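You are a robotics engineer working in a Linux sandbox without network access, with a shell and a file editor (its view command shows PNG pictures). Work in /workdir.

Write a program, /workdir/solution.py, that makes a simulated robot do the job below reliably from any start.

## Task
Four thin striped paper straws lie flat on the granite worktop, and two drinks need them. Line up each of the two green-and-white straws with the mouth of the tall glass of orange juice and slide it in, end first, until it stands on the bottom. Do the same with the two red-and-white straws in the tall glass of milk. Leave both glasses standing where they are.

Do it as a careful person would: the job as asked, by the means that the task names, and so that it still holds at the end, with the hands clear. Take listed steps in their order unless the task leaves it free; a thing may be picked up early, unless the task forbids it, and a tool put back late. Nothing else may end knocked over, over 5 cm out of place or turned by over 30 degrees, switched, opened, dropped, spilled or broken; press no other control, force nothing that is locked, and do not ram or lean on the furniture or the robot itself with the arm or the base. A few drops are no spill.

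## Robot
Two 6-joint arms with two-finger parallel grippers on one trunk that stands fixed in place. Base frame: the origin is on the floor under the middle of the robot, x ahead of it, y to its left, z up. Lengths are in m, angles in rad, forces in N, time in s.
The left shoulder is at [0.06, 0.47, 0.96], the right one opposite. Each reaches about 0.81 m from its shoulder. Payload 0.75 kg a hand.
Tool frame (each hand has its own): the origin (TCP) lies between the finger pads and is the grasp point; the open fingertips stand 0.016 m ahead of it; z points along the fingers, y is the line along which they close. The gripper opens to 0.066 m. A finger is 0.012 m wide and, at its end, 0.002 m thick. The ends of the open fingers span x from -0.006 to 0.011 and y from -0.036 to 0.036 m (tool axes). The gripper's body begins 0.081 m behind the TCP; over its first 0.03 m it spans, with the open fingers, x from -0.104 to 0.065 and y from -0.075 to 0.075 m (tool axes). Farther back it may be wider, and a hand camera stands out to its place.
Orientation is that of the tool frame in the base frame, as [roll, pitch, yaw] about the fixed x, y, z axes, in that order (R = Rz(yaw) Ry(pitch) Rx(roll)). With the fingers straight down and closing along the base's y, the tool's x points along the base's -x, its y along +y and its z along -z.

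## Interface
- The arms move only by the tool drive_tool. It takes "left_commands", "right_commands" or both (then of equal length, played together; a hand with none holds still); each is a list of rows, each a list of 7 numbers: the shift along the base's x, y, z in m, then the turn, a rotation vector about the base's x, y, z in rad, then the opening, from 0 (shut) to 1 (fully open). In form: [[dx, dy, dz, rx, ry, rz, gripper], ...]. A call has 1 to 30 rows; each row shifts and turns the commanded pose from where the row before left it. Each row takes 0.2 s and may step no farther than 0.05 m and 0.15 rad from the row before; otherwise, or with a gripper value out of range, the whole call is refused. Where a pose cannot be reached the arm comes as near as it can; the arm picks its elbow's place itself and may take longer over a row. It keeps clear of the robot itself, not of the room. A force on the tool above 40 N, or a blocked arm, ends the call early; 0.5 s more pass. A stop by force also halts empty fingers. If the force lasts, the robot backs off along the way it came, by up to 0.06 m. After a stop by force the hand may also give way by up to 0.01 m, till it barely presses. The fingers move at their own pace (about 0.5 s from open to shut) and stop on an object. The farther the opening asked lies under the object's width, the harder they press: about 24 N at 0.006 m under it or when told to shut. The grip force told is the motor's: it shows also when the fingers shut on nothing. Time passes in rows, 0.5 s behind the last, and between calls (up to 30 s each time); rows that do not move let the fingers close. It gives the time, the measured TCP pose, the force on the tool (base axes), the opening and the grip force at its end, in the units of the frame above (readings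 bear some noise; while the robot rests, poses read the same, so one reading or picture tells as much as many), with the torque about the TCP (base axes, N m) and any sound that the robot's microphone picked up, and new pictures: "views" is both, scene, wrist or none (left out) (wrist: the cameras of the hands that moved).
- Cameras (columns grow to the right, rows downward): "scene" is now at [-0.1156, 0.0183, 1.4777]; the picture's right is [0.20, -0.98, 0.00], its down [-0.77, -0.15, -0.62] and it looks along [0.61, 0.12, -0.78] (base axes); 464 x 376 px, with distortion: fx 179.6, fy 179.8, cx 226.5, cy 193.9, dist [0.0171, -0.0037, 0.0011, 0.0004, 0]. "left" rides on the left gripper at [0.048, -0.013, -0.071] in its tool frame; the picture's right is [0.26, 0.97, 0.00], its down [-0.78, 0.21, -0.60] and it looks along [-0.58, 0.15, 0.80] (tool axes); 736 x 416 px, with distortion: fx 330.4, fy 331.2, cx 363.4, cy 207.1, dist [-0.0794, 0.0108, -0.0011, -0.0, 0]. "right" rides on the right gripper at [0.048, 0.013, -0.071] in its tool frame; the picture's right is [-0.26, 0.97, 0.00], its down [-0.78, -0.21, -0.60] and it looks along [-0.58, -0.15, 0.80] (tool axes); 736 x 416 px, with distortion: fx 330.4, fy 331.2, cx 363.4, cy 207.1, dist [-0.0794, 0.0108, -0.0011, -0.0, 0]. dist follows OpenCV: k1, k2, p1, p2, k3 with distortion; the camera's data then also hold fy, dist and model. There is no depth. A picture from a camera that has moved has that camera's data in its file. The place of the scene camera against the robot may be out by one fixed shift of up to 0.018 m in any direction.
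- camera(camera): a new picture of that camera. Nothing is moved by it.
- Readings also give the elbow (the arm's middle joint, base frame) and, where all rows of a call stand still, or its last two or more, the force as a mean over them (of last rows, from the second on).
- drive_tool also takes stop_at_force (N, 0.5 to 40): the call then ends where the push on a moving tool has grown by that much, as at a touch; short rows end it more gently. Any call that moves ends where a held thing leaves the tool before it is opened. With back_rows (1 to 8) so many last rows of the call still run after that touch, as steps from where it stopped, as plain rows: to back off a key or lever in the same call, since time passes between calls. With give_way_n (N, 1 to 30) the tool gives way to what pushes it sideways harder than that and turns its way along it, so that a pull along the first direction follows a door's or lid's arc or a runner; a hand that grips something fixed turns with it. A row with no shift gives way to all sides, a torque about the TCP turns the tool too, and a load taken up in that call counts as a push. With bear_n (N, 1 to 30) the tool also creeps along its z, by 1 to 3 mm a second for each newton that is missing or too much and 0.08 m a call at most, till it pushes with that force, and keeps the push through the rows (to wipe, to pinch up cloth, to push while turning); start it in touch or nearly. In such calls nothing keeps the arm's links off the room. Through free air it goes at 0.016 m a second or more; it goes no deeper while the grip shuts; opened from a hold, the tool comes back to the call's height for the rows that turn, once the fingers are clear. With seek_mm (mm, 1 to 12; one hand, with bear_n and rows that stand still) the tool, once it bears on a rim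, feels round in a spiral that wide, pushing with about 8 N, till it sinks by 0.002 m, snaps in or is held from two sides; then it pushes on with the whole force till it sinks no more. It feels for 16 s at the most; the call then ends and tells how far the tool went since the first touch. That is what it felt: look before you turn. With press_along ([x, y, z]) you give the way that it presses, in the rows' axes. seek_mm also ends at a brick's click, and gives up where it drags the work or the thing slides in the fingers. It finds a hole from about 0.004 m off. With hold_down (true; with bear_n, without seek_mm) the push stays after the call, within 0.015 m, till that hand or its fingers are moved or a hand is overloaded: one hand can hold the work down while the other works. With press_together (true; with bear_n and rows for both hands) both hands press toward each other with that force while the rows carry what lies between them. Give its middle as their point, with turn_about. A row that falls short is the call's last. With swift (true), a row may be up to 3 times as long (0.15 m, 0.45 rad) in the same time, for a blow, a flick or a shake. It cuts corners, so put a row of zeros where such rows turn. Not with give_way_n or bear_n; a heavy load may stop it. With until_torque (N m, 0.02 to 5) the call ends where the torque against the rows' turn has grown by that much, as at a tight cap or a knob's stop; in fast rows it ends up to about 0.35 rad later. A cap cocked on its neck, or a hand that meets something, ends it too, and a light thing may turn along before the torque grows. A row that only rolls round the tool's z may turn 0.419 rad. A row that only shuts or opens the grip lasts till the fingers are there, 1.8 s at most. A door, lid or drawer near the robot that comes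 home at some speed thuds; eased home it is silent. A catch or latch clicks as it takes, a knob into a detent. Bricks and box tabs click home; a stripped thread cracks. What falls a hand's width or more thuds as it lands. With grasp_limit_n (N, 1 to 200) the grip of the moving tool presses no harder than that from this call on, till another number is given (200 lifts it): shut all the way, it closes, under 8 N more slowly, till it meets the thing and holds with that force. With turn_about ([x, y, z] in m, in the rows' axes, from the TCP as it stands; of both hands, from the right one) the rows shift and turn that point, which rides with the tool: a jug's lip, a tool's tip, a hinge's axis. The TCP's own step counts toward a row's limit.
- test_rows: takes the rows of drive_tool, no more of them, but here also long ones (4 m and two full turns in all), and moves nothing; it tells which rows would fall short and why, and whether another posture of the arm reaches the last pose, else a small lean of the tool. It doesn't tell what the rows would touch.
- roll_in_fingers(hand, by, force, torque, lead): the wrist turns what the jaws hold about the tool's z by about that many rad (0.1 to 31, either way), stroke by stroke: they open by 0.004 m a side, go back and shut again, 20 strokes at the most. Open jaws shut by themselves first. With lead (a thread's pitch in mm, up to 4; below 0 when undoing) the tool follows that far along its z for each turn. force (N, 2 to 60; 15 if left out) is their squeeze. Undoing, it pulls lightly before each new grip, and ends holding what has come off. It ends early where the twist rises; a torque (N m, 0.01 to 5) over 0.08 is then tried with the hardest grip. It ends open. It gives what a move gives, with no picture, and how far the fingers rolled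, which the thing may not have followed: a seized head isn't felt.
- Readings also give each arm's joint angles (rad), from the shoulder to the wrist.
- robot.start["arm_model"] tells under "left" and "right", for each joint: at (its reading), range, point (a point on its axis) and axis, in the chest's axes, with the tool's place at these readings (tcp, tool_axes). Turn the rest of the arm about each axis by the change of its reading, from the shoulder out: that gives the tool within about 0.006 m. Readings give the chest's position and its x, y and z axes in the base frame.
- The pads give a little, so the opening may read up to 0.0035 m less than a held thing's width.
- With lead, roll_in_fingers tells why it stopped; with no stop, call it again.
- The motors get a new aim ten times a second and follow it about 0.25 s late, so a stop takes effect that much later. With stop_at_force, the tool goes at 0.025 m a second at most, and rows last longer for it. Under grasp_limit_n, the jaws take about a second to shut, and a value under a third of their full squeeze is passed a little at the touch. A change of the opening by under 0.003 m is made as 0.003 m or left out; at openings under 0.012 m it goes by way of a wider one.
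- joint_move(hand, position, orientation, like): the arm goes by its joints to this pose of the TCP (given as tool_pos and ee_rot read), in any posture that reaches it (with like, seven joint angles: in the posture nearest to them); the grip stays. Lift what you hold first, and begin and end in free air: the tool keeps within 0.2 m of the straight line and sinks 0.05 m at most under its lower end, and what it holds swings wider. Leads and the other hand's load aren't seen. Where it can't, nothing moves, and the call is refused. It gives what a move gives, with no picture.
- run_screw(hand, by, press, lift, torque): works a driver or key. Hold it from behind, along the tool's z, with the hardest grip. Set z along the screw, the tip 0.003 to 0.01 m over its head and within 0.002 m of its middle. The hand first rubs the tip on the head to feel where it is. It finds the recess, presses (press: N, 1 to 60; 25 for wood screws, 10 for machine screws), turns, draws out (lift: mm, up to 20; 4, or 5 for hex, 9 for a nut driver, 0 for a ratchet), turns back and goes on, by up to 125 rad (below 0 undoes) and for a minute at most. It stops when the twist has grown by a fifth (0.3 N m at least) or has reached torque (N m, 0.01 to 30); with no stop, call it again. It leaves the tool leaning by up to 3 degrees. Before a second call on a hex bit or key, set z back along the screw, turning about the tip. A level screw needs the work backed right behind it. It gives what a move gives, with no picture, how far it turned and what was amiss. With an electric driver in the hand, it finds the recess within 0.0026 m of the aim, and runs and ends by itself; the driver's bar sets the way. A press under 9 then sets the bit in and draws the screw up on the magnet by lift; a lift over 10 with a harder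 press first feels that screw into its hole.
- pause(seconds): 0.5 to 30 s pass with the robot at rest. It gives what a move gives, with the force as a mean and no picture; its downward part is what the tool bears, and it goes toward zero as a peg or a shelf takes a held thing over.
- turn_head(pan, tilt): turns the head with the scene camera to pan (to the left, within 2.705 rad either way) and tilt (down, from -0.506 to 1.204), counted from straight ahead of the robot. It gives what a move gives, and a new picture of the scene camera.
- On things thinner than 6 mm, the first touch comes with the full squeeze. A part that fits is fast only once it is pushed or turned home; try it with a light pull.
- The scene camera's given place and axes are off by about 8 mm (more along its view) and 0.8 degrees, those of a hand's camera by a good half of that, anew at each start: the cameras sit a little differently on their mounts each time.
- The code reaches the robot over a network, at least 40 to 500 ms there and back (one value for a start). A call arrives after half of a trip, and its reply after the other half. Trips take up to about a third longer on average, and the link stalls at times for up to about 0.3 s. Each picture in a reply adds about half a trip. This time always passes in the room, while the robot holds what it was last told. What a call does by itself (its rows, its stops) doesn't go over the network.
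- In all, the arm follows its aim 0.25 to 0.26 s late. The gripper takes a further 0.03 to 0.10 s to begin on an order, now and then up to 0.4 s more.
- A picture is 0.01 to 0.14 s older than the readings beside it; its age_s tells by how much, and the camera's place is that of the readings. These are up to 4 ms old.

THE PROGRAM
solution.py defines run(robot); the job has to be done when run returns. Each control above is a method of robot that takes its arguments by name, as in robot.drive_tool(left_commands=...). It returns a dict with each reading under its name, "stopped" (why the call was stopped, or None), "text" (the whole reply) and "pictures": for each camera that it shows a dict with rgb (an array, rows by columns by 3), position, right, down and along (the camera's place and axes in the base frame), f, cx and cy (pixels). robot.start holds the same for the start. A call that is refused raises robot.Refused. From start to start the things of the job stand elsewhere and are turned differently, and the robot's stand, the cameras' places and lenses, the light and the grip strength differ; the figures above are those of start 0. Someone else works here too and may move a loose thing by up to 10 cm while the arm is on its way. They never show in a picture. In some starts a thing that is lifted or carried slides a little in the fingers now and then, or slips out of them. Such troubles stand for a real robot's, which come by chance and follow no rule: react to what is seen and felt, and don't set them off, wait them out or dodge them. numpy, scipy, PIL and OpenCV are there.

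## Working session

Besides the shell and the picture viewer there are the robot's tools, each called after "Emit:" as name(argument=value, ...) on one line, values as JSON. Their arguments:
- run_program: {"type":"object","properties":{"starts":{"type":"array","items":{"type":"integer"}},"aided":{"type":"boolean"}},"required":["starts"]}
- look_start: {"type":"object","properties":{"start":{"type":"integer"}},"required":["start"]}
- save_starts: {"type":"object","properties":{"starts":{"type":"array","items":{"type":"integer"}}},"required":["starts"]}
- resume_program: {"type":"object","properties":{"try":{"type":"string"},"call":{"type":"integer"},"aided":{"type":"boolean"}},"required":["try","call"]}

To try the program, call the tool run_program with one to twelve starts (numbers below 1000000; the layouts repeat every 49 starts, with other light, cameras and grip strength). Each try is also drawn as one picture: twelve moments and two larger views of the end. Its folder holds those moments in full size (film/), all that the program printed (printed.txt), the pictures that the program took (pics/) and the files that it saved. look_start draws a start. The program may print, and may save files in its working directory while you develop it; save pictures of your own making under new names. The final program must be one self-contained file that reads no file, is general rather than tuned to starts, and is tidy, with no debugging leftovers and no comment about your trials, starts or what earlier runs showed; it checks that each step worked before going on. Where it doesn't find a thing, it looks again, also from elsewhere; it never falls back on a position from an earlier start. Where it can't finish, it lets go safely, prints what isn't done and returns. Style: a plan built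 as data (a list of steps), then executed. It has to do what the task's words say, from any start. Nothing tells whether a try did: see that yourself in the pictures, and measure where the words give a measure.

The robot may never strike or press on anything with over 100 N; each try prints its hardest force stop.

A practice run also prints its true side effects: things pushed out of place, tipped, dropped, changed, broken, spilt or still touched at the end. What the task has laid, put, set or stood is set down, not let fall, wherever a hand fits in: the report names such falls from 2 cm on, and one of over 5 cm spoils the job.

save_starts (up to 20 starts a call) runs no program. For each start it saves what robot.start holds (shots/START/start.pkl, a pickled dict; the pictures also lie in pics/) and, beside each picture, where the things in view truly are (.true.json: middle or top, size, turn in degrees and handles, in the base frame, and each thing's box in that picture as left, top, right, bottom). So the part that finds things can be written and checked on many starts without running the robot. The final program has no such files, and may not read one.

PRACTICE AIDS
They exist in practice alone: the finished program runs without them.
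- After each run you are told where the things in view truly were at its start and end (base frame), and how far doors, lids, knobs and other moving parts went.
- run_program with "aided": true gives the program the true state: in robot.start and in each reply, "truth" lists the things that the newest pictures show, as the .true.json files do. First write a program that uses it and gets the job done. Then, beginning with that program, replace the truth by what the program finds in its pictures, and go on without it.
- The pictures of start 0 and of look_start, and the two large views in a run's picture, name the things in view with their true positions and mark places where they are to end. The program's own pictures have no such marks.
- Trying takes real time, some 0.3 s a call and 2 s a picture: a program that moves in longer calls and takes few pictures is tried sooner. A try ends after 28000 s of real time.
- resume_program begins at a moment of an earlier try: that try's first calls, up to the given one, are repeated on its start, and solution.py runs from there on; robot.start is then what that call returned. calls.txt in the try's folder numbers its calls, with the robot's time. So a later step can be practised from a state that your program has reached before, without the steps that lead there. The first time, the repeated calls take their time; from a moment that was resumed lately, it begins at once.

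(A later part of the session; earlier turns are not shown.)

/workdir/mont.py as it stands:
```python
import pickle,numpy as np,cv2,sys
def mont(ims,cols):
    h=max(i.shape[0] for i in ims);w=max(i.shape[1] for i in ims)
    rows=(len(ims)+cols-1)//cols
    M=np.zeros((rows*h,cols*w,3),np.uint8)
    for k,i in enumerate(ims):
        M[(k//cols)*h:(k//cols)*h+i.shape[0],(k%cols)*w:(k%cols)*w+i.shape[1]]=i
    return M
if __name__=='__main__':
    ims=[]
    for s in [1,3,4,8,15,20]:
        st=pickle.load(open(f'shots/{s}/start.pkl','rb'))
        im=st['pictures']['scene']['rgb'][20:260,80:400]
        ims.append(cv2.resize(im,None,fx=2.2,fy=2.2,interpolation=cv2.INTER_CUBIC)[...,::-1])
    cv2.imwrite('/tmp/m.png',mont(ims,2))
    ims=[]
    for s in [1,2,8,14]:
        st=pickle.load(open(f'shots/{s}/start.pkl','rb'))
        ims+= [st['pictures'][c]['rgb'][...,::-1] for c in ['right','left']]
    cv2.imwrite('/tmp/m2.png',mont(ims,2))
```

View /tmp/m.png

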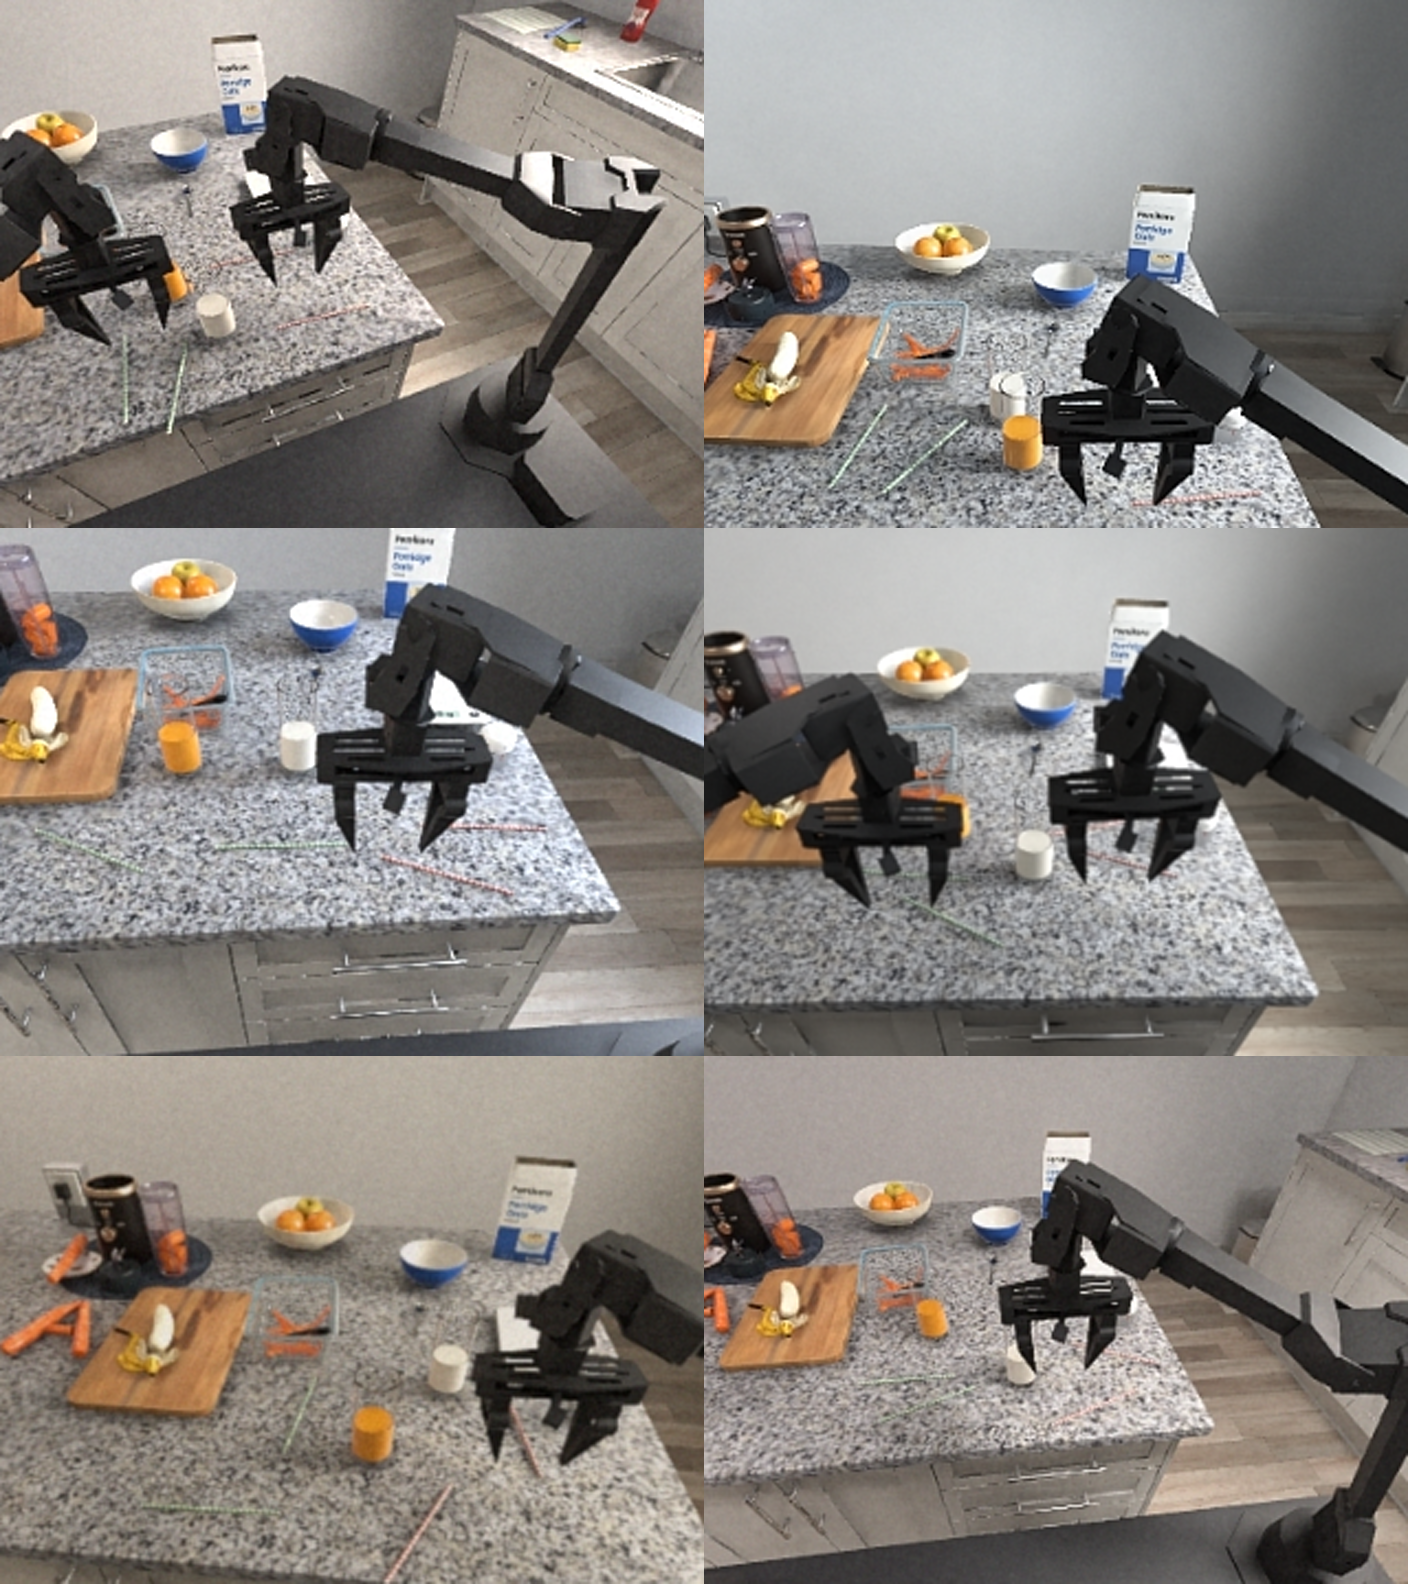

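View /tmp/m2.png

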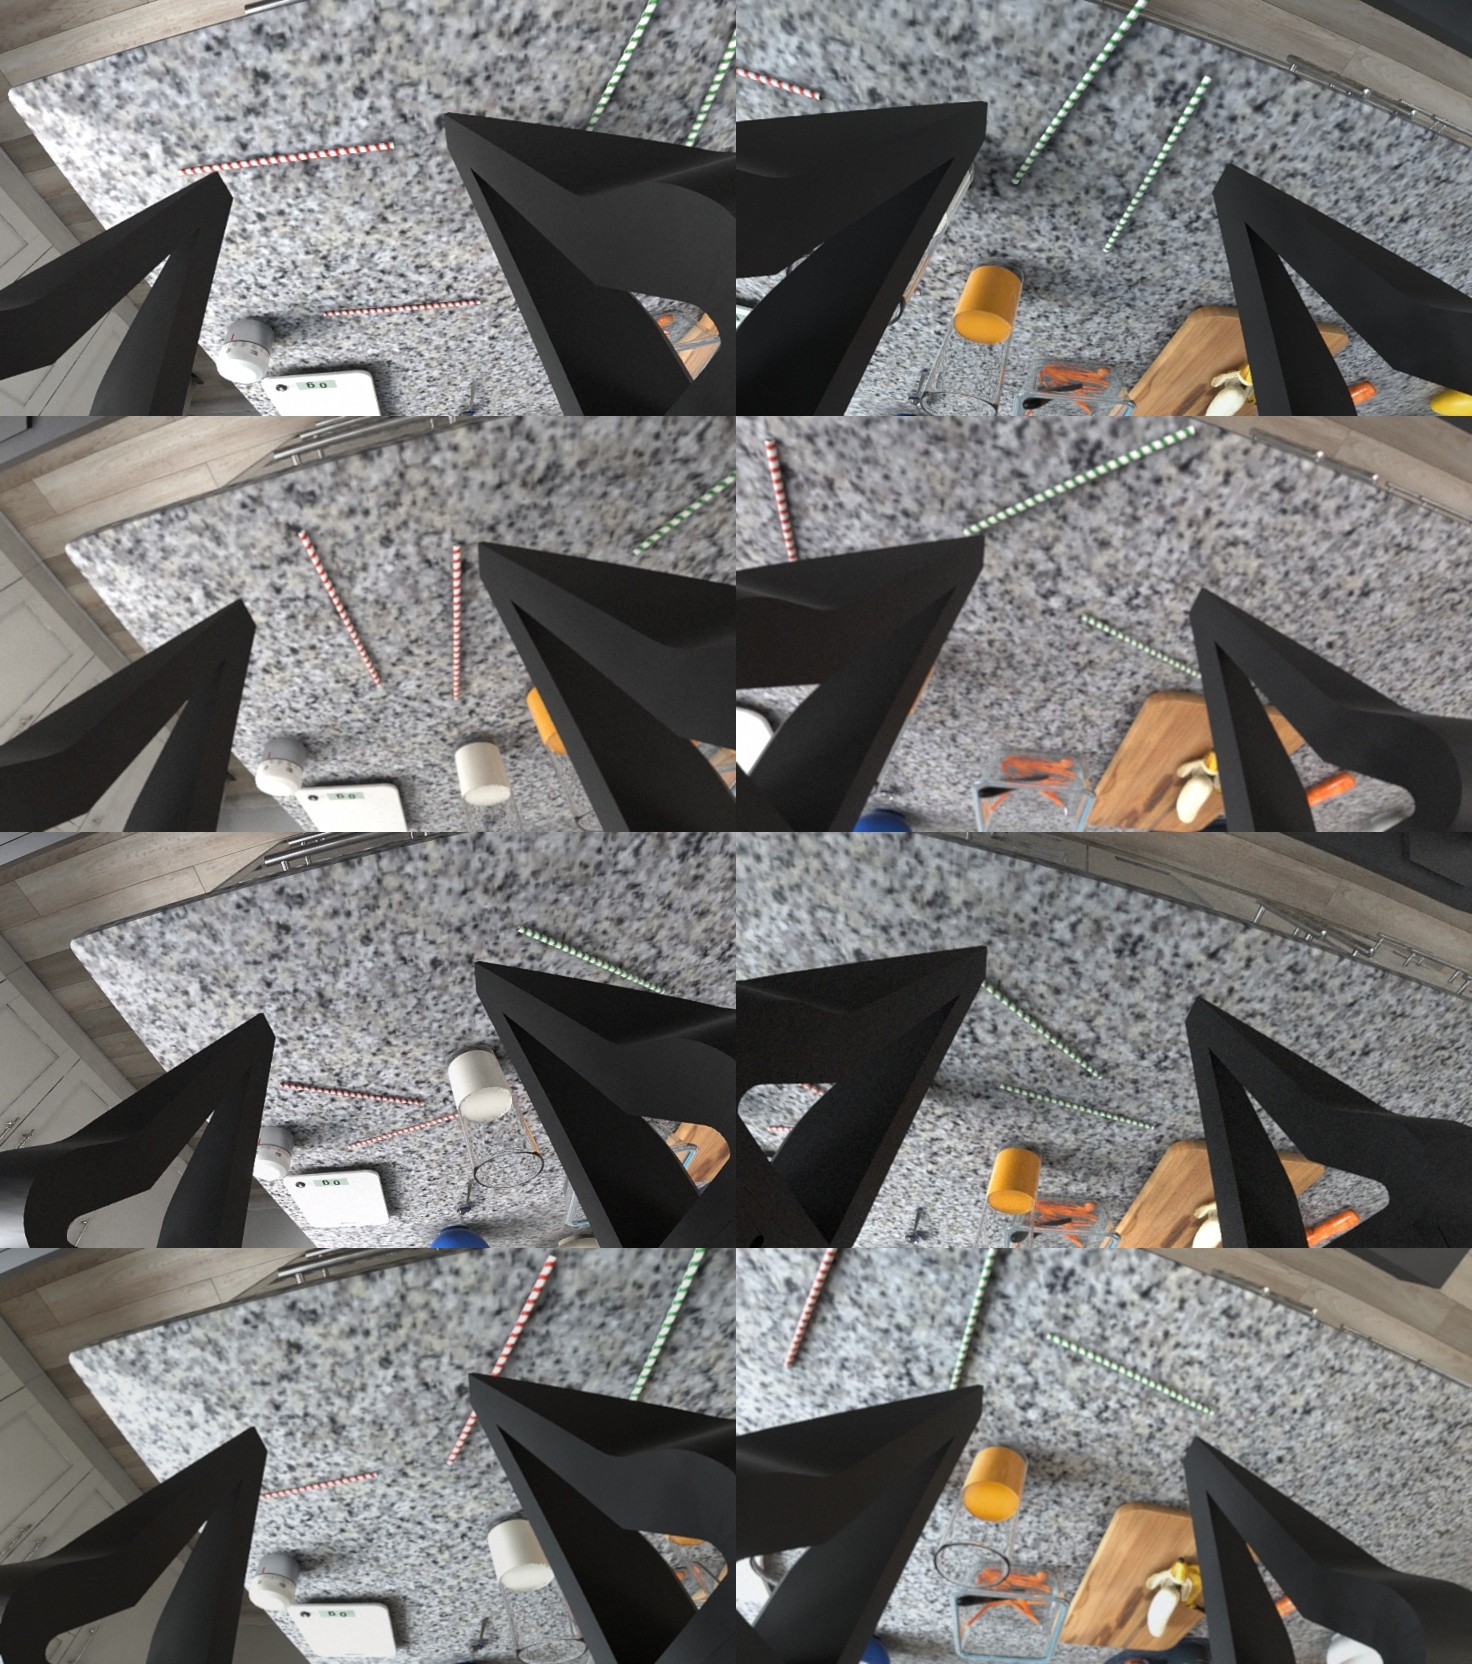

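```bash
cd /workdir; cat > lay.py <<'E'
import json,pickle,numpy as np
def layout(s):
    best=None
    th=json.load(open(f'shots/{s}/pics/000_scene.true.json'))['things']
    st=[t for t in th if t['name']=='paper straw']; gl=[t for t in th if t['name']=='glass']
    return st,gl,th
if __name__=='__main__':
  for s in range(49):
    st,gl,th=layout(s)
    L=np.array([.06,.47]);R=np.array([.06,-.47])
    g=[np.array(t['top'][:2]) for t in gl]
    out=f'{s:2d} '
    if len(g)==2:
        out+='juice L%.2f R%.2f milk L%.2f R%.2f gap %.3f |'%(np.linalg.norm(g[0]-L),np.linalg.norm(g[0]-R),np.linalg.norm(g[1]-L),np.linalg.norm(g[1]-R),np.linalg.norm(g[0]-g[1]))
    for i,t in enumerate(st):
        c=np.array(t['centre'][:2]);d=np.array([np.cos(np.radians(t['yaw'])),np.sin(np.radians(t['yaw']))])
        S=L if i<2 else R
        e=[c+d*.078,c-d*.078]
        k=int(np.argmin([np.linalg.norm(x-S) for x in e]))
        r=e[k]-S; dd=-d if k==0 else d
        ang=np.degrees(np.arccos(dd@r/np.linalg.norm(r)))
        out+=' (%.2f a%2.0f g%.2f)'%(np.linalg.norm(r),ang,min(np.linalg.norm(e[k]-x) for x in g))
    dr=[t['handles'][0] for t in th if t['name']=='top island storage unit drawer']
    print(out,dr[0][:2] if dr else '')
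E
python3 lay.py
```

```text
 0 juice L0.62 R0.87 milk L0.64 R0.58 gap 0.286 | (0.51 a74 g0.14) (0.38 a34 g0.25) (0.44 a21 g0.14) (0.51 a 6 g0.24) [0.307, -0.12]
 1 juice L0.67 R0.69 milk L0.64 R0.55 gap 0.148 | (0.41 a46 g0.23) (0.44 a44 g0.21) (0.34 a61 g0.28) (0.58 a62 g0.26) [0.257, -0.17]
 2 juice L0.66 R0.70 milk L0.80 R0.72 gap 0.140 | (0.46 a96 g0.35) (0.33 a 4 g0.34) (0.51 a58 g0.21) (0.39 a40 g0.31) [0.257, -0.12]
 3  (0.44 a11 g0.28) (0.47 a 0 g0.20) (0.46 a32 g0.24) (0.45 a76 g0.33) [0.257, -0.07]
 4 juice L0.68 R0.87 milk L0.79 R0.74 gap 0.196 | (0.45 a95 g0.24) (0.57 a47 g0.22) (0.34 a35 g0.41) (0.42 a74 g0.40) [0.307, -0.17]
 5 juice L0.66 R0.84 milk L0.74 R0.67 gap 0.197 | (0.46 a81 g0.27) (0.33 a69 g0.34) (0.38 a43 g0.33) (0.49 a27 g0.26) [0.257, -0.02]
 6 juice L0.71 R0.77 milk L0.77 R0.68 gap 0.120 | (0.40 a77 g0.36) (0.52 a81 g0.30) (0.42 a12 g0.27) (0.45 a52 g0.23) [0.307, -0.12]
 7 juice L0.69 R0.72 milk L0.81 R0.71 gap 0.121 | (0.41 a47 g0.28) (0.44 a73 g0.31) (0.41 a92 g0.32) (0.58 a66 g0.24) [0.257, -0.22]
 8 juice L0.66 R0.81 milk L0.67 R0.63 gap 0.180 | (0.51 a73 g0.17) (0.49 a84 g0.18) (0.49 a40 g0.23) (0.65 a80 g0.22) [0.257, -0.12]
 9 juice L0.58 R0.69 milk L0.70 R0.72 gap 0.125 | (0.32 a46 g0.29) (0.53 a87 g0.07) (0.48 a41 g0.22) (0.51 a68 g0.29) [0.257, -0.07]
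10  (0.45 a28 g0.26) (0.47 a97 g0.23) (0.41 a36 g0.31) (0.49 a70 g0.34) [0.257, -0.12]
11 juice L0.62 R0.79 milk L0.82 R0.66 gap 0.252 | (0.43 a71 g0.24) (0.42 a39 g0.21) (0.51 a68 g0.18) (0.53 a53 g0.14) [0.257, -0.17]
12  (0.59 a52 g0.12) (0.41 a27 g0.21) (0.50 a50 g0.18) (0.41 a14 g0.27) [0.307, -0.12]
13 juice L0.63 R0.74 milk L0.77 R0.67 gap 0.161 | (0.46 a72 g0.26) (0.37 a92 g0.27) (0.48 a61 g0.21) (0.51 a14 g0.16) [0.257, -0.12]
14 juice L0.55 R0.77 milk L0.70 R0.69 gap 0.169 | (0.34 a78 g0.24) (0.41 a51 g0.25) (0.53 a90 g0.27) (0.43 a76 g0.34) [0.257, -0.12]
15 juice L0.64 R0.63 milk L0.85 R0.69 gap 0.218 | (0.55 a31 g0.13) (0.34 a56 g0.33) (0.48 a91 g0.21) (0.47 a20 g0.23) [0.257, -0.17]
16 juice L0.58 R0.85 milk L0.75 R0.72 gap 0.239 | (0.35 a58 g0.25) (0.30 a63 g0.28) (0.36 a59 g0.39) (0.36 a39 g0.36) [0.257, -0.12]
17 juice L0.60 R0.79 milk L0.69 R0.57 gap 0.230 | (0.46 a66 g0.16) (0.39 a87 g0.26) (0.52 a50 g0.08) (0.47 a87 g0.31) [0.257, -0.12]
18 juice L0.58 R0.61 milk L0.68 R0.64 gap 0.112 | (0.47 a36 g0.26) (0.37 a93 g0.36) (0.38 a40 g0.24) (0.41 a57 g0.24) [0.257, -0.12]
19 juice L0.63 R0.83 milk L0.76 R0.65 gap 0.234 | (0.51 a97 g0.17) (0.37 a77 g0.28) (0.43 a77 g0.32) (0.40 a48 g0.25) [0.257, -0.12]
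20 juice L0.70 R0.84 milk L0.69 R0.59 gap 0.256 | (0.50 a65 g0.20) (0.44 a31 g0.27) (0.40 a82 g0.22) (0.46 a47 g0.28) [0.307, -0.12]
21 juice L0.81 R0.69 milk L0.67 R0.54 gap 0.203 | (0.58 a54 g0.11) (0.40 a60 g0.29) (0.39 a44 g0.15) (0.47 a 8 g0.25) [0.257, -0.22]
22 juice L0.61 R0.89 milk L0.67 R0.74 gap 0.171 | (0.44 a87 g0.22) (0.36 a81 g0.27) (0.55 a63 g0.20) (0.62 a83 g0.15) [0.257, -0.07]
23 juice L0.66 R0.65 milk L0.80 R0.73 gap 0.147 | (0.46 a72 g0.34) (0.30 a61 g0.36) (0.51 a29 g0.16) (0.34 a28 g0.32) [0.257, -0.12]
24 juice L0.66 R0.80 milk L0.76 R0.73 gap 0.135 | (0.34 a69 g0.33) (0.30 a26 g0.37) (0.54 a45 g0.20) (0.54 a32 g0.19) [0.257, -0.07]
25 juice L0.71 R0.79 milk L0.81 R0.71 gap 0.139 | (0.54 a25 g0.18) (0.38 a76 g0.33) (0.46 a 6 g0.26) (0.42 a31 g0.35) [0.307, -0.17]
26 juice L0.67 R0.76 milk L0.89 R0.68 gap 0.255 | (0.39 a53 g0.28) (0.54 a46 g0.30) (0.43 a91 g0.33) (0.38 a73 g0.30) [0.257, -0.22]
27 juice L0.56 R0.70 milk L0.65 R0.65 gap 0.101 | (0.51 a43 g0.06) (0.29 a32 g0.27) (0.37 a55 g0.29) (0.39 a78 g0.37) [0.257, -0.12]
28 juice L0.52 R0.66 milk L0.74 R0.72 gap 0.227 | (0.45 a61 g0.11) (0.30 a26 g0.22) (0.57 a57 g0.09) (0.40 a 5 g0.33) [0.257, -0.12]
29 juice L0.69 R0.70 milk L0.83 R0.61 gap 0.181 | (0.52 a87 g0.32) (0.52 a88 g0.16) (0.48 a74 g0.23) (0.34 a42 g0.28) [0.307, -0.17]
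30 juice L0.66 R0.82 milk L0.70 R0.75 gap 0.091 | (0.49 a64 g0.17) (0.28 a24 g0.38) (0.50 a83 g0.25) (0.40 a65 g0.35) [0.257, -0.12]
31 juice L0.69 R0.87 milk L0.78 R0.74 gap 0.174 | (0.45 a44 g0.25) (0.61 a89 g0.21) (0.52 a88 g0.26) (0.51 a15 g0.26) 
32 juice L0.62 R0.83 milk L0.70 R0.71 gap 0.157 | (0.49 a48 g0.13) (0.46 a87 g0.29) (0.41 a52 g0.30) (0.53 a66 g0.18) [0.257, -0.12]
33 juice L0.64 R0.86 milk L0.73 R0.73 gap 0.178 | (0.50 a79 g0.22) (0.45 a48 g0.19) (0.61 a97 g0.15) (0.38 a 3 g0.34) [0.307, -0.07]
34 juice L0.65 R0.78 milk L0.75 R0.62 gap 0.191 | (0.43 a58 g0.26) (0.32 a80 g0.34) (0.31 a43 g0.31) (0.44 a20 g0.18) [0.257, -0.12]
35 juice L0.65 R0.82 milk L0.72 R0.72 gap 0.129 | (0.53 a32 g0.12) (0.43 a81 g0.22) (0.54 a69 g0.18) (0.48 a88 g0.30) [0.307, -0.07]
36 juice L0.67 R0.74 milk L0.61 R0.61 gap 0.146 | (0.28 a 4 g0.37) (0.40 a26 g0.21) (0.40 a30 g0.21) (0.49 a98 g0.37) [0.257, -0.12]
37 juice L0.62 R0.87 milk L0.69 R0.66 gap 0.227 | (0.49 a51 g0.13) (0.40 a91 g0.25) (0.51 a17 g0.16) (0.39 a78 g0.28) [0.257, -0.12]
38 juice L0.63 R0.83 milk L0.74 R0.67 gap 0.202 | (0.45 a78 g0.25) (0.42 a87 g0.25) (0.42 a63 g0.25) (0.44 a58 g0.25) [0.257, -0.07]
39 juice L0.74 R0.76 milk L0.58 R0.59 gap 0.241 | (0.45 a76 g0.36) (0.42 a33 g0.16) (0.36 a50 g0.25) (0.49 a23 g0.25) [0.257, -0.12]
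40 juice L0.53 R0.63 milk L0.71 R0.65 gap 0.183 | (0.36 a60 g0.24) (0.40 a60 g0.25) (0.33 a43 g0.31) (0.51 a34 g0.16) [0.257, -0.12]
41 juice L0.64 R0.71 milk L0.68 R0.62 gap 0.096 | (0.35 a46 g0.31) (0.56 a96 g0.22) (0.39 a50 g0.23) (0.45 a31 g0.20) [0.257, -0.22]
42 juice L0.67 R0.73 milk L0.69 R0.51 gap 0.219 | (0.48 a22 g0.23) (0.47 a82 g0.23) (0.41 a39 g0.11) (0.46 a39 g0.06) [0.257, -0.12]
43 juice L0.56 R0.71 milk L0.63 R0.58 gap 0.137 | (0.44 a69 g0.23) (0.38 a20 g0.18) (0.48 a85 g0.10) (0.34 a 4 g0.29) [0.257, -0.17]
44 juice L0.66 R0.77 milk L0.66 R0.66 gap 0.119 | (0.51 a74 g0.24) (0.48 a57 g0.21) (0.45 a34 g0.21) (0.38 a21 g0.34) [0.307, -0.12]
45 juice L0.49 R0.82 milk L0.67 R0.73 gap 0.205 | (0.33 a43 g0.23) (0.40 a41 g0.12) (0.41 a55 g0.32) (0.36 a31 g0.44) [0.257, -0.12]
46 juice L0.68 R0.76 milk L0.68 R0.63 gap 0.124 | (0.50 a57 g0.18) (0.37 a102 g0.33) (0.37 a87 g0.27) (0.51 a25 g0.20) [0.257, -0.12]
47 juice L0.68 R0.90 milk L0.65 R0.75 gap 0.156 | (0.45 a72 g0.30) (0.40 a28 g0.25) (0.54 a77 g0.25) (0.50 a23 g0.30) [0.307, -0.12]
48 juice L0.63 R0.69 milk L0.76 R0.60 gap 0.160 | (0.52 a59 g0.12) (0.33 a85 g0.30) (0.57 a51 g0.11) (0.37 a40 g0.26) [0.257, -0.12]
```

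```bash
mkdir -p /workdir/dev; cd /workdir; cat > dev/kin.py <<'E'
import numpy as np, pickle
from scipy.spatial.transform import Rotation as Rot
def fk(m,q):
    R=np.eye(3);p=np.zeros(3)
    for i in range(7):
        a=np.array(m['axis'][i]);n=np.linalg.norm(a)
        if n<.5: continue
        Ri=Rot.from_rotvec(a/n*(q[i]-m['at'][i])).as_matrix();c=np.array(m['point'][i])
        p=p+R@(c-Ri@c);R=R@Ri
    return p+R@np.array(m['tcp']),R@np.array(m['tool_axes']).T
if __name__=='__main__':
    np.set_printoptions(precision=4,suppress=True)
    for s in [0,3]:
        st=pickle.load(open(f'shots/{s}/start.pkl','rb'))
        for h in ['left','right']:
            m=st['arm_model'][h]
            print(h,m['at'])
            for q in [[0]*7,[0,0,0,np.pi/2,0,0,0],[.3,0,0,np.pi/2,0,0,0],[0,.3,0,np.pi/2,0,0,0],[0,0,0,np.pi/2,0,.3,0],[0,0,0,np.pi/2,.3,0,0],[0,0,0,np.pi/2,0,0,.3]]:
                p,R=fk(m,q); print(np.round(q,2),p,R[:,0],R[:,2])
        break
E
python3 dev/kin.py; python3 - <<'E'
import pickle,cv2,numpy as np,sys
sys.path.insert(0,'/workdir')
from mont import mont
ims=[]
for s in [21,27,28,42]:
    st=pickle.load(open(f'/workdir/shots/{s}/start.pkl','rb'))
    im=st['pictures']['scene']['rgb'][90:270,110:370]
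    ims.append(cv2.resize(im,None,fx=2.2,fy=2.2,interpolation=cv2.INTER_CUBIC)[...,::-1])
cv2.imwrite('/tmp/m.png',mont(ims,2))
E
```

```text
left [0.86691, 0.07837, 0.00017, 1.33902, 0.00052, 1.73573, 0.86568]
[0 0 0 0 0 0 0] [0.1195 0.47   0.7998] [ 1.     -0.0008  0.0007] [-0.0007 -0.      1.    ]
[0.   0.   0.   1.57 0.   0.   0.  ] [0.6194 0.47   0.3001] [ 0.0007 -0.0008 -1.    ] [1.     0.     0.0007]
[0.3  0.   0.   1.57 0.   0.   0.  ] [0.5944 0.3047 0.3001] [ 0.0005 -0.001  -1.    ] [ 0.9553 -0.2955  0.0007]
[0.   0.3  0.   1.57 0.   0.   0.  ] [0.6831 0.47   0.1214] [-0.2948 -0.0008 -0.9556] [ 0.9555  0.     -0.2948]
[0.   0.   0.   1.57 0.   0.3  0.  ] [0.6105 0.47   0.241 ] [-0.2948 -0.0008 -0.9556] [ 0.9555  0.     -0.2948]
[0.   0.   0.   1.57 0.3  0.   0.  ] [0.6194 0.47   0.3001] [ 0.0007 -0.2963 -0.9551] [1.     0.0002 0.0007]
[0.   0.   0.   1.57 0.   0.   0.3 ] [0.6194 0.47   0.3001] [ 0.0007 -0.2963 -0.9551] [1.     0.0003 0.0007]
right [1.0561, 0.32742, 0.0, 0.99187, 0.00105, 1.83486, 1.05418]
[0 0 0 0 0 0 0] [ 0.1195 -0.47    0.7998] [1.     0.0008 0.0009] [-0.0009 -0.0001  1.    ]
[0.   0.   0.   1.57 0.   0.   0.  ] [ 0.6194 -0.47    0.3001] [ 0.0009  0.0007 -1.    ] [1.     0.     0.0009]
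[0.3  0.   0.   1.57 0.   0.   0.  ] [ 0.5944 -0.3046  0.3001] [ 0.0006  0.0009 -1.    ] [0.9553 0.2955 0.0009]
[0.   0.3  0.   1.57 0.   0.   0.  ] [ 0.6831 -0.47    0.1213] [-0.2947  0.0007 -0.9556] [ 0.9556  0.     -0.2947]
[0.   0.   0.   1.57 0.   0.3  0.  ] [ 0.6105 -0.47    0.241 ] [-0.2947  0.0007 -0.9556] [ 0.9556  0.     -0.2947]
[0.   0.   0.   1.57 0.3  0.   0.  ] [ 0.6194 -0.47    0.3001] [ 0.0008  0.2962 -0.9552] [ 1.     -0.0002  0.0008]
[0.   0.   0.   1.57 0.   0.   0.3 ] [ 0.6194 -0.47    0.3001] [ 0.0009  0.2962 -0.9552] [ 1.     -0.0002  0.0008]
```

View /tmp/m.png

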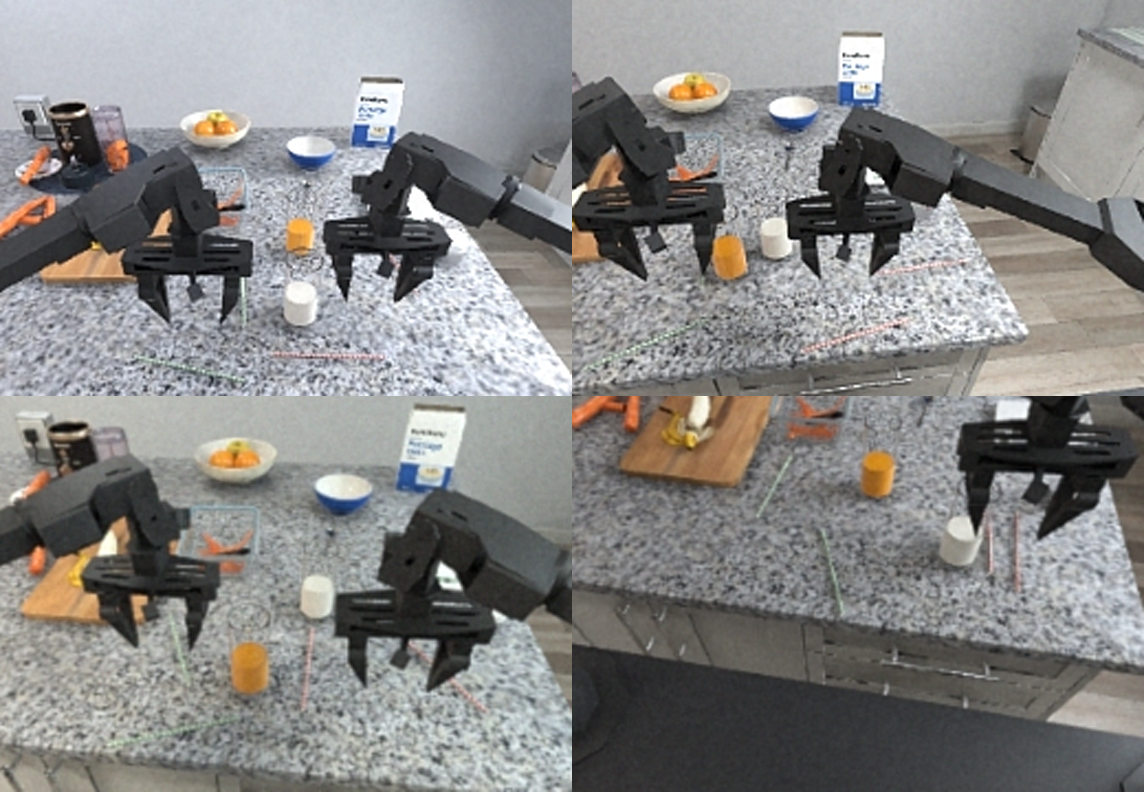

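```bash
cd /workdir; cat > dev/explib.py <<'E'
import numpy as np, pickle, cv2
from scipy.spatial.transform import Rotation as Rot
np.set_printoptions(precision=4,suppress=True,linewidth=160)
def rx(a): return Rot.from_rotvec([a,0,0]).as_matrix()
def ry(a): return Rot.from_rotvec([0,a,0]).as_matrix()
def rz(a): return Rot.from_rotvec([0,0,a]).as_matrix()
SH={'left':np.array([.06,.47,.96]),'right':np.array([.06,-.47,.96])}
SG={'left':-1,'right':1}
def fk(h,q):
    R=rz(q[0])@ry(q[1]);p=SH[h]+R@[.0595,0,.3]
    R=R@ry(q[2]);p=p+R@[0,0,.3]
    R=R@rz(q[3])@ry(q[4])@rz(q[5]);return p+R[:,2]*.2,R
def ik(h,p,R):
    w=p-.2*R[:,2]-SH[h];a=np.arctan2(w[1],w[0]);r=np.hypot(w[0],w[1]);d=np.linalg.norm(w)
    L1=np.hypot(.0595,.3);o=np.arctan2(.0595,.3)
    c=(d*d-L1*L1-.09)/(2*L1*.3)
    if abs(c)>1: return []
    e=np.arccos(c);q1=np.arctan2(r,w[2])-np.arctan2(.3*np.sin(e),L1+.3*np.cos(e))-o;q2=e+o
    M=(rz(a)@ry(q1+q2)).T@R
    b=np.arccos(np.clip(M[2,2],-1,1));q3=np.arctan2(M[1,2],M[0,2]);q5=np.arctan2(M[2,1],-M[2,0])
    wr=lambda x:(x+np.pi)%(2*np.pi)-np.pi
    out=[np.array([a,q1,q2,q3,b,q5]),np.array([a,q1,q2,wr(q3+np.pi),-b,wr(q5+np.pi)])]
    return [q for q in out if abs(q[3])<3.0 and abs(q[5])<3.0 and -1.8<q[4]<2.17 and q[1]<1.2]
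class A:
    def __init__(s,robot):
        s.r=robot;s.last=robot.start;s.cmd={h:s.pose(h) for h in SH};s.g={h:1. for h in SH};s.log=[]
    def pose(s,h): return np.array(s.last[h+'_tool_pos']),Rot.from_euler('xyz',s.last[h+'_ee_rot']).as_matrix()
    def q(s,h):
        j=s.last[h+'_joint angles'];k=SG[h];return np.array([k*j[0],j[1],j[3],k*j[4],j[5],k*j[6]])
    def path(s,h,poses,g=None,**kw):
        if g is not None: s.g[h]=g
        rows=[];p,R=s.cmd[h]
        for p2,R2 in poses:
            rows.append([*map(float,p2-p),*map(float,Rot.from_matrix(R2@R.T).as_rotvec()),float(s.g[h])]);p,R=p2,R2
        s.cmd[h]=(p,R)
        for i in range(0,len(rows),30):
            s.last=s.r.drive_tool(**{h+'_commands':rows[i:i+30]},**kw)
        return s.last
    def line(s,h,p2,R2=None,g=None,step=.04,hold=0,**kw):
        p,R=s.cmd[h];p2=np.array(p2,float)
        if R2 is None: R2=R
        v=Rot.from_matrix(R2@R.T).as_rotvec();n=int(max(np.linalg.norm(p2-p)/step,np.linalg.norm(v)/.13))+1
        return s.path(h,[(p+(p2-p)*k/n,Rot.from_rotvec(v*k/n).as_matrix()@R) for k in range(1,n+1)]+[(p2,R2)]*hold,g,**kw)
    def joints(s,h,p2,R2,g=None,pick=None,**kw):
        qn=s.q(h);q0=min(ik(h,*s.cmd[h]) or [qn],key=lambda q:np.abs(q-qn).sum());c=ik(h,np.array(p2,float),R2)
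        q1=min(c,key=pick or (lambda q:np.abs(q-q0).sum()))
        n=1
        while True:
            P=[fk(h,q0+(q1-q0)*k/n) for k in range(n+1)]
            if all(np.linalg.norm(a[0]-b[0])<.04 and Rot.from_matrix(a[1]@b[1].T).magnitude()<.13 for a,b in zip(P,P[1:])): break
            n+=1
        r=s.path(h,P[1:],g,**kw);print('  q want',q1,'got',s.q(h));return r
    def rep(s,h,tag=''):
        p,R=s.pose(h);pc,Rc=s.cmd[h]
        print(tag,h,'t %.1f'%s.last['t'],'p',p,'err mm',((p-pc)*1e3).round(1),'deg',np.degrees(Rot.from_matrix(R@Rc.T).as_rotvec()).round(1),'F',s.last[h+'_contact_force'],'op',s.last[h+'_opening'],s.last[h+'_grasp_force'],s.last['stopped'])
    def shot(s,c,tag=''):
        r=s.r.camera(camera=c);d=dict(r['pictures'][c]);d['cam']=c;d['tag']=tag;d['truth']=r.get('truth')
        d['read']={k:v for k,v in s.last.items() if k not in('pictures',)};d['keys']=list(r.keys());s.log.append(d);return d
    def save(s): pickle.dump(s.log,open('log.pkl','wb'))
DOWN=np.diag([-1.,1,-1])
E
cat dev/explib.py > solution.py; cat >> solution.py <<'E'
def run(robot):
    a=A(robot)
    for h,k in (('left',1),('right',-1)):
        a.line(h,a.cmd[h][0]+[0,0,.07]);a.rep(h)
        a.line(h,[.22,.5*k,1.2],hold=2);a.rep(h)
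    a.last=robot.turn_head(pan=0,tilt=.62);print(a.last['text']);a.shot('scene','clear')
    print(a.log[-1]['keys'])
    for h,k in (('left',1),('right',-1)):
        for p,R in [([.3,.3*k,1.18],DOWN),([.3,.12*k,1.18],DOWN),([.4,.3*k,1.18],DOWN),([.4,.15*k,1.16],rz(-.7*k)@DOWN),([.42,.3*k,1.05],rz(-1.5*k)@DOWN),
                    ([.42,.3*k,1.15],rz(-2.6*k)@DOWN),([.45,.25*k,1.2],rz(-.5*k)@ry(-.6)@rz(-2.8*k)@DOWN),([.5,.15*k,1.22],rz(-.6*k)@ry(-.9)@rz(-2.8*k)@DOWN)]:
            a.joints(h,p,R);a.rep(h);a.shot(h,'open')
        a.line(h,a.cmd[h][0],g=.09,hold=3);a.rep(h);a.shot(h,'shut')
        for p,R in [([.5,.15*k,1.25],rz(-1.1*k)@ry(-1.57)@rz(-3.14*k)@DOWN),([.55,.1*k,1.25],rz(-1.0*k)@ry(-1.57)@rz(-3.14*k)@DOWN),([.45,.22*k,1.1],rz(-1.1*k)@ry(-1.57)@rz(-3.14*k)@DOWN)]:
            a.joints(h,p,R);a.rep(h);a.shot(h,'shut')
        a.shot('scene','side')
        a.line(h,a.cmd[h][0]+[0,0,.1])
        a.joints(h,[.22,.5*k,1.2],DOWN,g=1.);a.rep(h)
    a.save()
E
```

```text
(no output)
```

Emit:
run_program(starts=[0], aided=true)

```text
start 0: the program crashed; ended at 13 s after 8 calls; force stops 0; side effects: none; picture: runs/004_start0/film.png
truly, at the start (base frame, m): paper straw middle [0.55, 0.25, 0.903], turned -90.0 degrees; glass top [0.612, 0.198, 0.914], turned 153.0 degrees; paper straw middle [0.458, 0.277, 0.903], turned 126.0 degrees; paper straw middle [0.355, -0.049, 0.903], turned -107.0 degrees; glass top [0.446, -0.035, 0.914], turned 24.0 degrees; paper straw middle [0.604, -0.235, 0.903], turned -162.0 degrees; tall glass middle [0.446, -0.035, 0.975], turned 24.0 degrees; tall glass middle [0.612, 0.198, 0.975], turned 153.0 degrees; top island storage unit drawer middle [0.552, -0.12, 0.78], slid to 0.0 (shut 0.0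, open 0.475)
truly, at the end (base frame, m): paper straw middle [0.55, 0.25, 0.903], turned -90.0 degrees; glass top [0.612, 0.198, 0.914], turned 153.0 degrees; paper straw middle [0.458, 0.277, 0.903], turned 126.0 degrees; paper straw middle [0.355, -0.049, 0.903], turned -107.0 degrees; glass top [0.446, -0.035, 0.914], turned 24.0 degrees; paper straw middle [0.604, -0.235, 0.903], turned -162.0 degrees; tall glass middle [0.612, 0.198, 0.975], turned 153.0 degrees; tall glass middle [0.446, -0.035, 0.975], turned 24.0 degrees
truly, parts that move: top island storage unit drawer slides from 0 (shut) to 475 (open) mm: 0 at the start, 0 to 0 on the way, 0 at the end
 left t 1.0 p [0.3029 0.1837 1.1707] err mm [-1.1  1.2  0.3] deg [-0.4 -0.3  0. ] F [-10.5, 12.8, -15.0] op 0.066 0.0 None
 left t 3.9 p [0.2242 0.5018 1.2033] err mm [4.2 1.8 3.3] deg [-1.   0.2  0. ] F [7.2, -0.1, 4.8] op 0.066 0.0 None
 right t 5.2 p [ 0.2761 -0.0876  1.1697] err mm [-0.6 -1.6  0. ] deg [ 0.7 -0.4 -0.1] F [-10.9, -21.7, -18.8] op 0.066 0.2 None
 right t 8.5 p [ 0.2227 -0.5018  1.2019] err mm [ 2.7 -1.8  1.9] deg [ 1.3  0.2 -0.1] F [7.6, 1.5, 2.9] op 0.066 0.2 None
t: 9.9
left_tool_pos: [0.2234, 0.5018, 1.2033]
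left_ee_rot: [-3.133, -0.011, -3.14]
left_contact_force: [5.9, -0.2, 5.6]
left_wrist_torque: [0.05, -0.13, 0.05]
left_opening: 0.066
left_grasp_force: 0.0
left_joint angles: [-0.199, -0.496, 0.0, 1.539, 0.007, 2.11, -0.195]
left_elbow: [-0.029, 0.452, 1.252]
right_tool_pos: [0.2224, -0.5022, 1.202]
right_ee_rot: [3.13, -0.011, -3.142]
right_contact_force: [5.2, 1.3, 0.6]
right_wrist_torque: [-0.17, -0.38, -0.12]
right_opening: 0.066
right_grasp_force: 0.1
right_joint angles: [-0.206, -0.501, 0.0, 1.548, 0.01, 2.107, -0.201]
right_elbow: [-0.0298, -0.451, 1.2519]
chest position: [-0.0, 0.0001, 0.9598]
chest axes: [[1.0, 0.0, 0.0], [0.0, 1.0, 0.0], [0.0, 0.0, 1.0]]
head pan, tilt: [0.0, 0.618]
['stopped', 'text', 'taken', 'truth', 'pictures']
  q want [-0.6163 -0.1406  1.3194  0.      1.9628 -0.6163] got [-0.604 -0.15   1.321 -0.007  1.972 -0.606]
 left t 12.4 p [0.2982 0.304  1.1823] err mm [-1.8  4.   2.3] deg [-0.2  0.3  0. ] F [-8.6, 6.8, -11.4] op 0.066 0.1 None
Traceback (most recent call last):
  File "solution.py", line 71, in run
    a.joints(h,p,R);a.rep(h);a.shot(h,'open')
    ~~~~~~~~^^^^^^^
  File "solution.py", line 46, in joints
    q1=min(c,key=pick or (lambda q:np.abs(q-q0).sum()))
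ValueError: min() iterable argument is empty
```

```bash
cd /workdir; cat dev/explib.py > solution.py; cat >> solution.py <<'E'
def P1(k): return [([.3,.3*k,1.18],DOWN),([.3,.15*k,1.14],DOWN),([.4,.3*k,1.16],DOWN),([.4,.2*k,1.15],rz(-.7*k)@ry(-.2)@DOWN),([.42,.33*k,1.09],rz(-1.5*k)@DOWN),
                    ([.42,.3*k,1.15],rz(-2.6*k)@DOWN),([.45,.25*k,1.2],rz(-.5*k)@ry(-.6)@rz(-2.8*k)@DOWN),([.5,.15*k,1.22],rz(-.6*k)@ry(-.9)@rz(-2.8*k)@DOWN)]
def P2(k): return [([.5,.15*k,1.25],rz(-1.1*k)@ry(-1.57)@rz(-3.14*k)@DOWN),([.55,.1*k,1.25],rz(-1.0*k)@ry(-1.57)@rz(-3.14*k)@DOWN),([.45,.22*k,1.1],rz(-1.1*k)@ry(-1.57)@rz(-3.14*k)@DOWN)]
def run(robot):
    a=A(robot)
    for h,k in (('left',1),('right',-1)):
        a.line(h,a.cmd[h][0]+[0,0,.05]);a.rep(h)
        a.joints(h,[.22,.5*k,1.2],DOWN);a.rep(h)
    a.last=robot.turn_head(pan=0,tilt=.62);a.shot('scene','clear')
    for h,k in (('left',1),('right',-1)):
        for p,R in P1(k):
            a.joints(h,p,R);a.rep(h);a.shot(h,'open')
        a.line(h,a.cmd[h][0],g=.09,hold=3);a.rep(h);a.shot(h,'shut')
        for p,R in P2(k):
            a.joints(h,p,R);a.rep(h);a.shot(h,'shut')
        a.shot('scene','side')
        a.line(h,a.cmd[h][0]+[0,0,.12])
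        a.joints(h,[.22,.5*k,1.2],DOWN,g=1.);a.rep(h)
    a.save()
E
python3 -c "
from solution import *
for h,k in (('left',1),('right',-1)):
    for p,R in P1(k)+P2(k): print(h,p,R[:,2].round(2),R[:,0].round(2),[q.round(2) for q in ik(h,np.array(p),R)])
"
```

```text
left [0.3, 0.3, 1.18] [ 0.  0. -1.] [-1.  0.  0.] [array([-0.62, -0.14,  1.32,  0.  ,  1.96, -0.62])]
left [0.3, 0.15, 1.14] [ 0.  0. -1.] [-1.  0.  0.] [array([-0.93,  0.19,  1.05,  0.  ,  1.9 , -0.93])]
left [0.4, 0.3, 1.16] [ 0.  0. -1.] [-1.  0.  0.] [array([-0.46,  0.14,  1.05,  0.  ,  1.95, -0.46])]
left [0.4, 0.2, 1.15] [ 0.15 -0.13 -0.98] [-0.75  0.63 -0.2 ] [array([-0.67,  0.18,  1.05, -0.01,  1.72,  0.03])]
left [0.42, 0.33, 1.09] [ 0.  0. -1.] [-0.07  1.    0.  ] [array([-0.37,  0.1 ,  1.35,  0.  ,  1.7 ,  1.13])]
left [0.42, 0.3, 1.15] [ 0.  0. -1.] [0.86 0.52 0.  ] [array([-0.44,  0.2 ,  1.  ,  0.  ,  1.94,  2.16])]
left [0.45, 0.25, 1.2] [ 0.5  -0.27 -0.83] [ 0.84 -0.08  0.53] [array([-0.52, -0.02,  1.24,  0.01,  1.32,  2.78])]
left [0.5, 0.15, 1.22] [ 0.65 -0.44 -0.62] [ 0.67 -0.05  0.74] [array([-0.64,  0.15,  1.09,  0.04,  1.  ,  2.75])]
left [0.5, 0.15, 1.25] [ 0.45 -0.89 -0.  ] [0. 0. 1.] [array([-0.39,  0.06,  1.53, -1.59,  0.71, -1.54]), array([-0.39,  0.06,  1.53,  1.55, -0.71,  1.6 ])]
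left [0.55, 0.1, 1.25] [ 0.54 -0.84 -0.  ] [0. 0. 1.] [array([-0.49,  0.25,  1.27, -1.48,  0.52, -1.67]), array([-0.49,  0.25,  1.27,  1.66, -0.52,  1.47])]
left [0.45, 0.22, 1.1] [ 0.45 -0.89 -0.  ] [0. 0. 1.] [array([-0.24, -0.02,  2.15, -2.  ,  0.99, -0.88]), array([-0.24, -0.02,  2.15,  1.14, -0.99,  2.26])]
right [0.3, -0.3, 1.18] [ 0.  0. -1.] [-1.  0.  0.] [array([ 0.62, -0.14,  1.32,  0.  ,  1.96,  0.62])]
right [0.3, -0.15, 1.14] [ 0.  0. -1.] [-1.  0.  0.] [array([0.93, 0.19, 1.05, 0.  , 1.9 , 0.93])]
right [0.4, -0.3, 1.16] [ 0.  0. -1.] [-1.  0.  0.] [array([0.46, 0.14, 1.05, 0.  , 1.95, 0.46])]
right [0.4, -0.2, 1.15] [ 0.15  0.13 -0.98] [-0.75 -0.63 -0.2 ] [array([ 0.67,  0.18,  1.05,  0.01,  1.72, -0.03])]
right [0.42, -0.33, 1.09] [ 0.  0. -1.] [-0.07 -1.    0.  ] [array([ 0.37,  0.1 ,  1.35,  0.  ,  1.7 , -1.13])]
right [0.42, -0.3, 1.15] [ 0.  0. -1.] [ 0.86 -0.52  0.  ] [array([ 0.44,  0.2 ,  1.  ,  0.  ,  1.94, -2.16])]
right [0.45, -0.25, 1.2] [ 0.5   0.27 -0.83] [0.84 0.08 0.53] [array([ 0.52, -0.02,  1.24, -0.01,  1.32, -2.78])]
right [0.5, -0.15, 1.22] [ 0.65  0.44 -0.62] [0.67 0.05 0.74] [array([ 0.64,  0.15,  1.09, -0.04,  1.  , -2.75])]
right [0.5, -0.15, 1.25] [ 0.45  0.89 -0.  ] [ 0. -0.  1.] [array([0.39, 0.06, 1.53, 1.59, 0.71, 1.54]), array([ 0.39,  0.06,  1.53, -1.55, -0.71, -1.6 ])]
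right [0.55, -0.1, 1.25] [ 0.54  0.84 -0.  ] [ 0. -0.  1.] [array([0.49, 0.25, 1.27, 1.48, 0.52, 1.67]), array([ 0.49,  0.25,  1.27, -1.66, -0.52, -1.47])]
right [0.45, -0.22, 1.1] [ 0.45  0.89 -0.  ] [ 0. -0.  1.] [array([ 0.24, -0.02,  2.15,  2.  ,  0.99,  0.88]), array([ 0.24, -0.02,  2.15, -1.14, -0.99, -2.26])]
```

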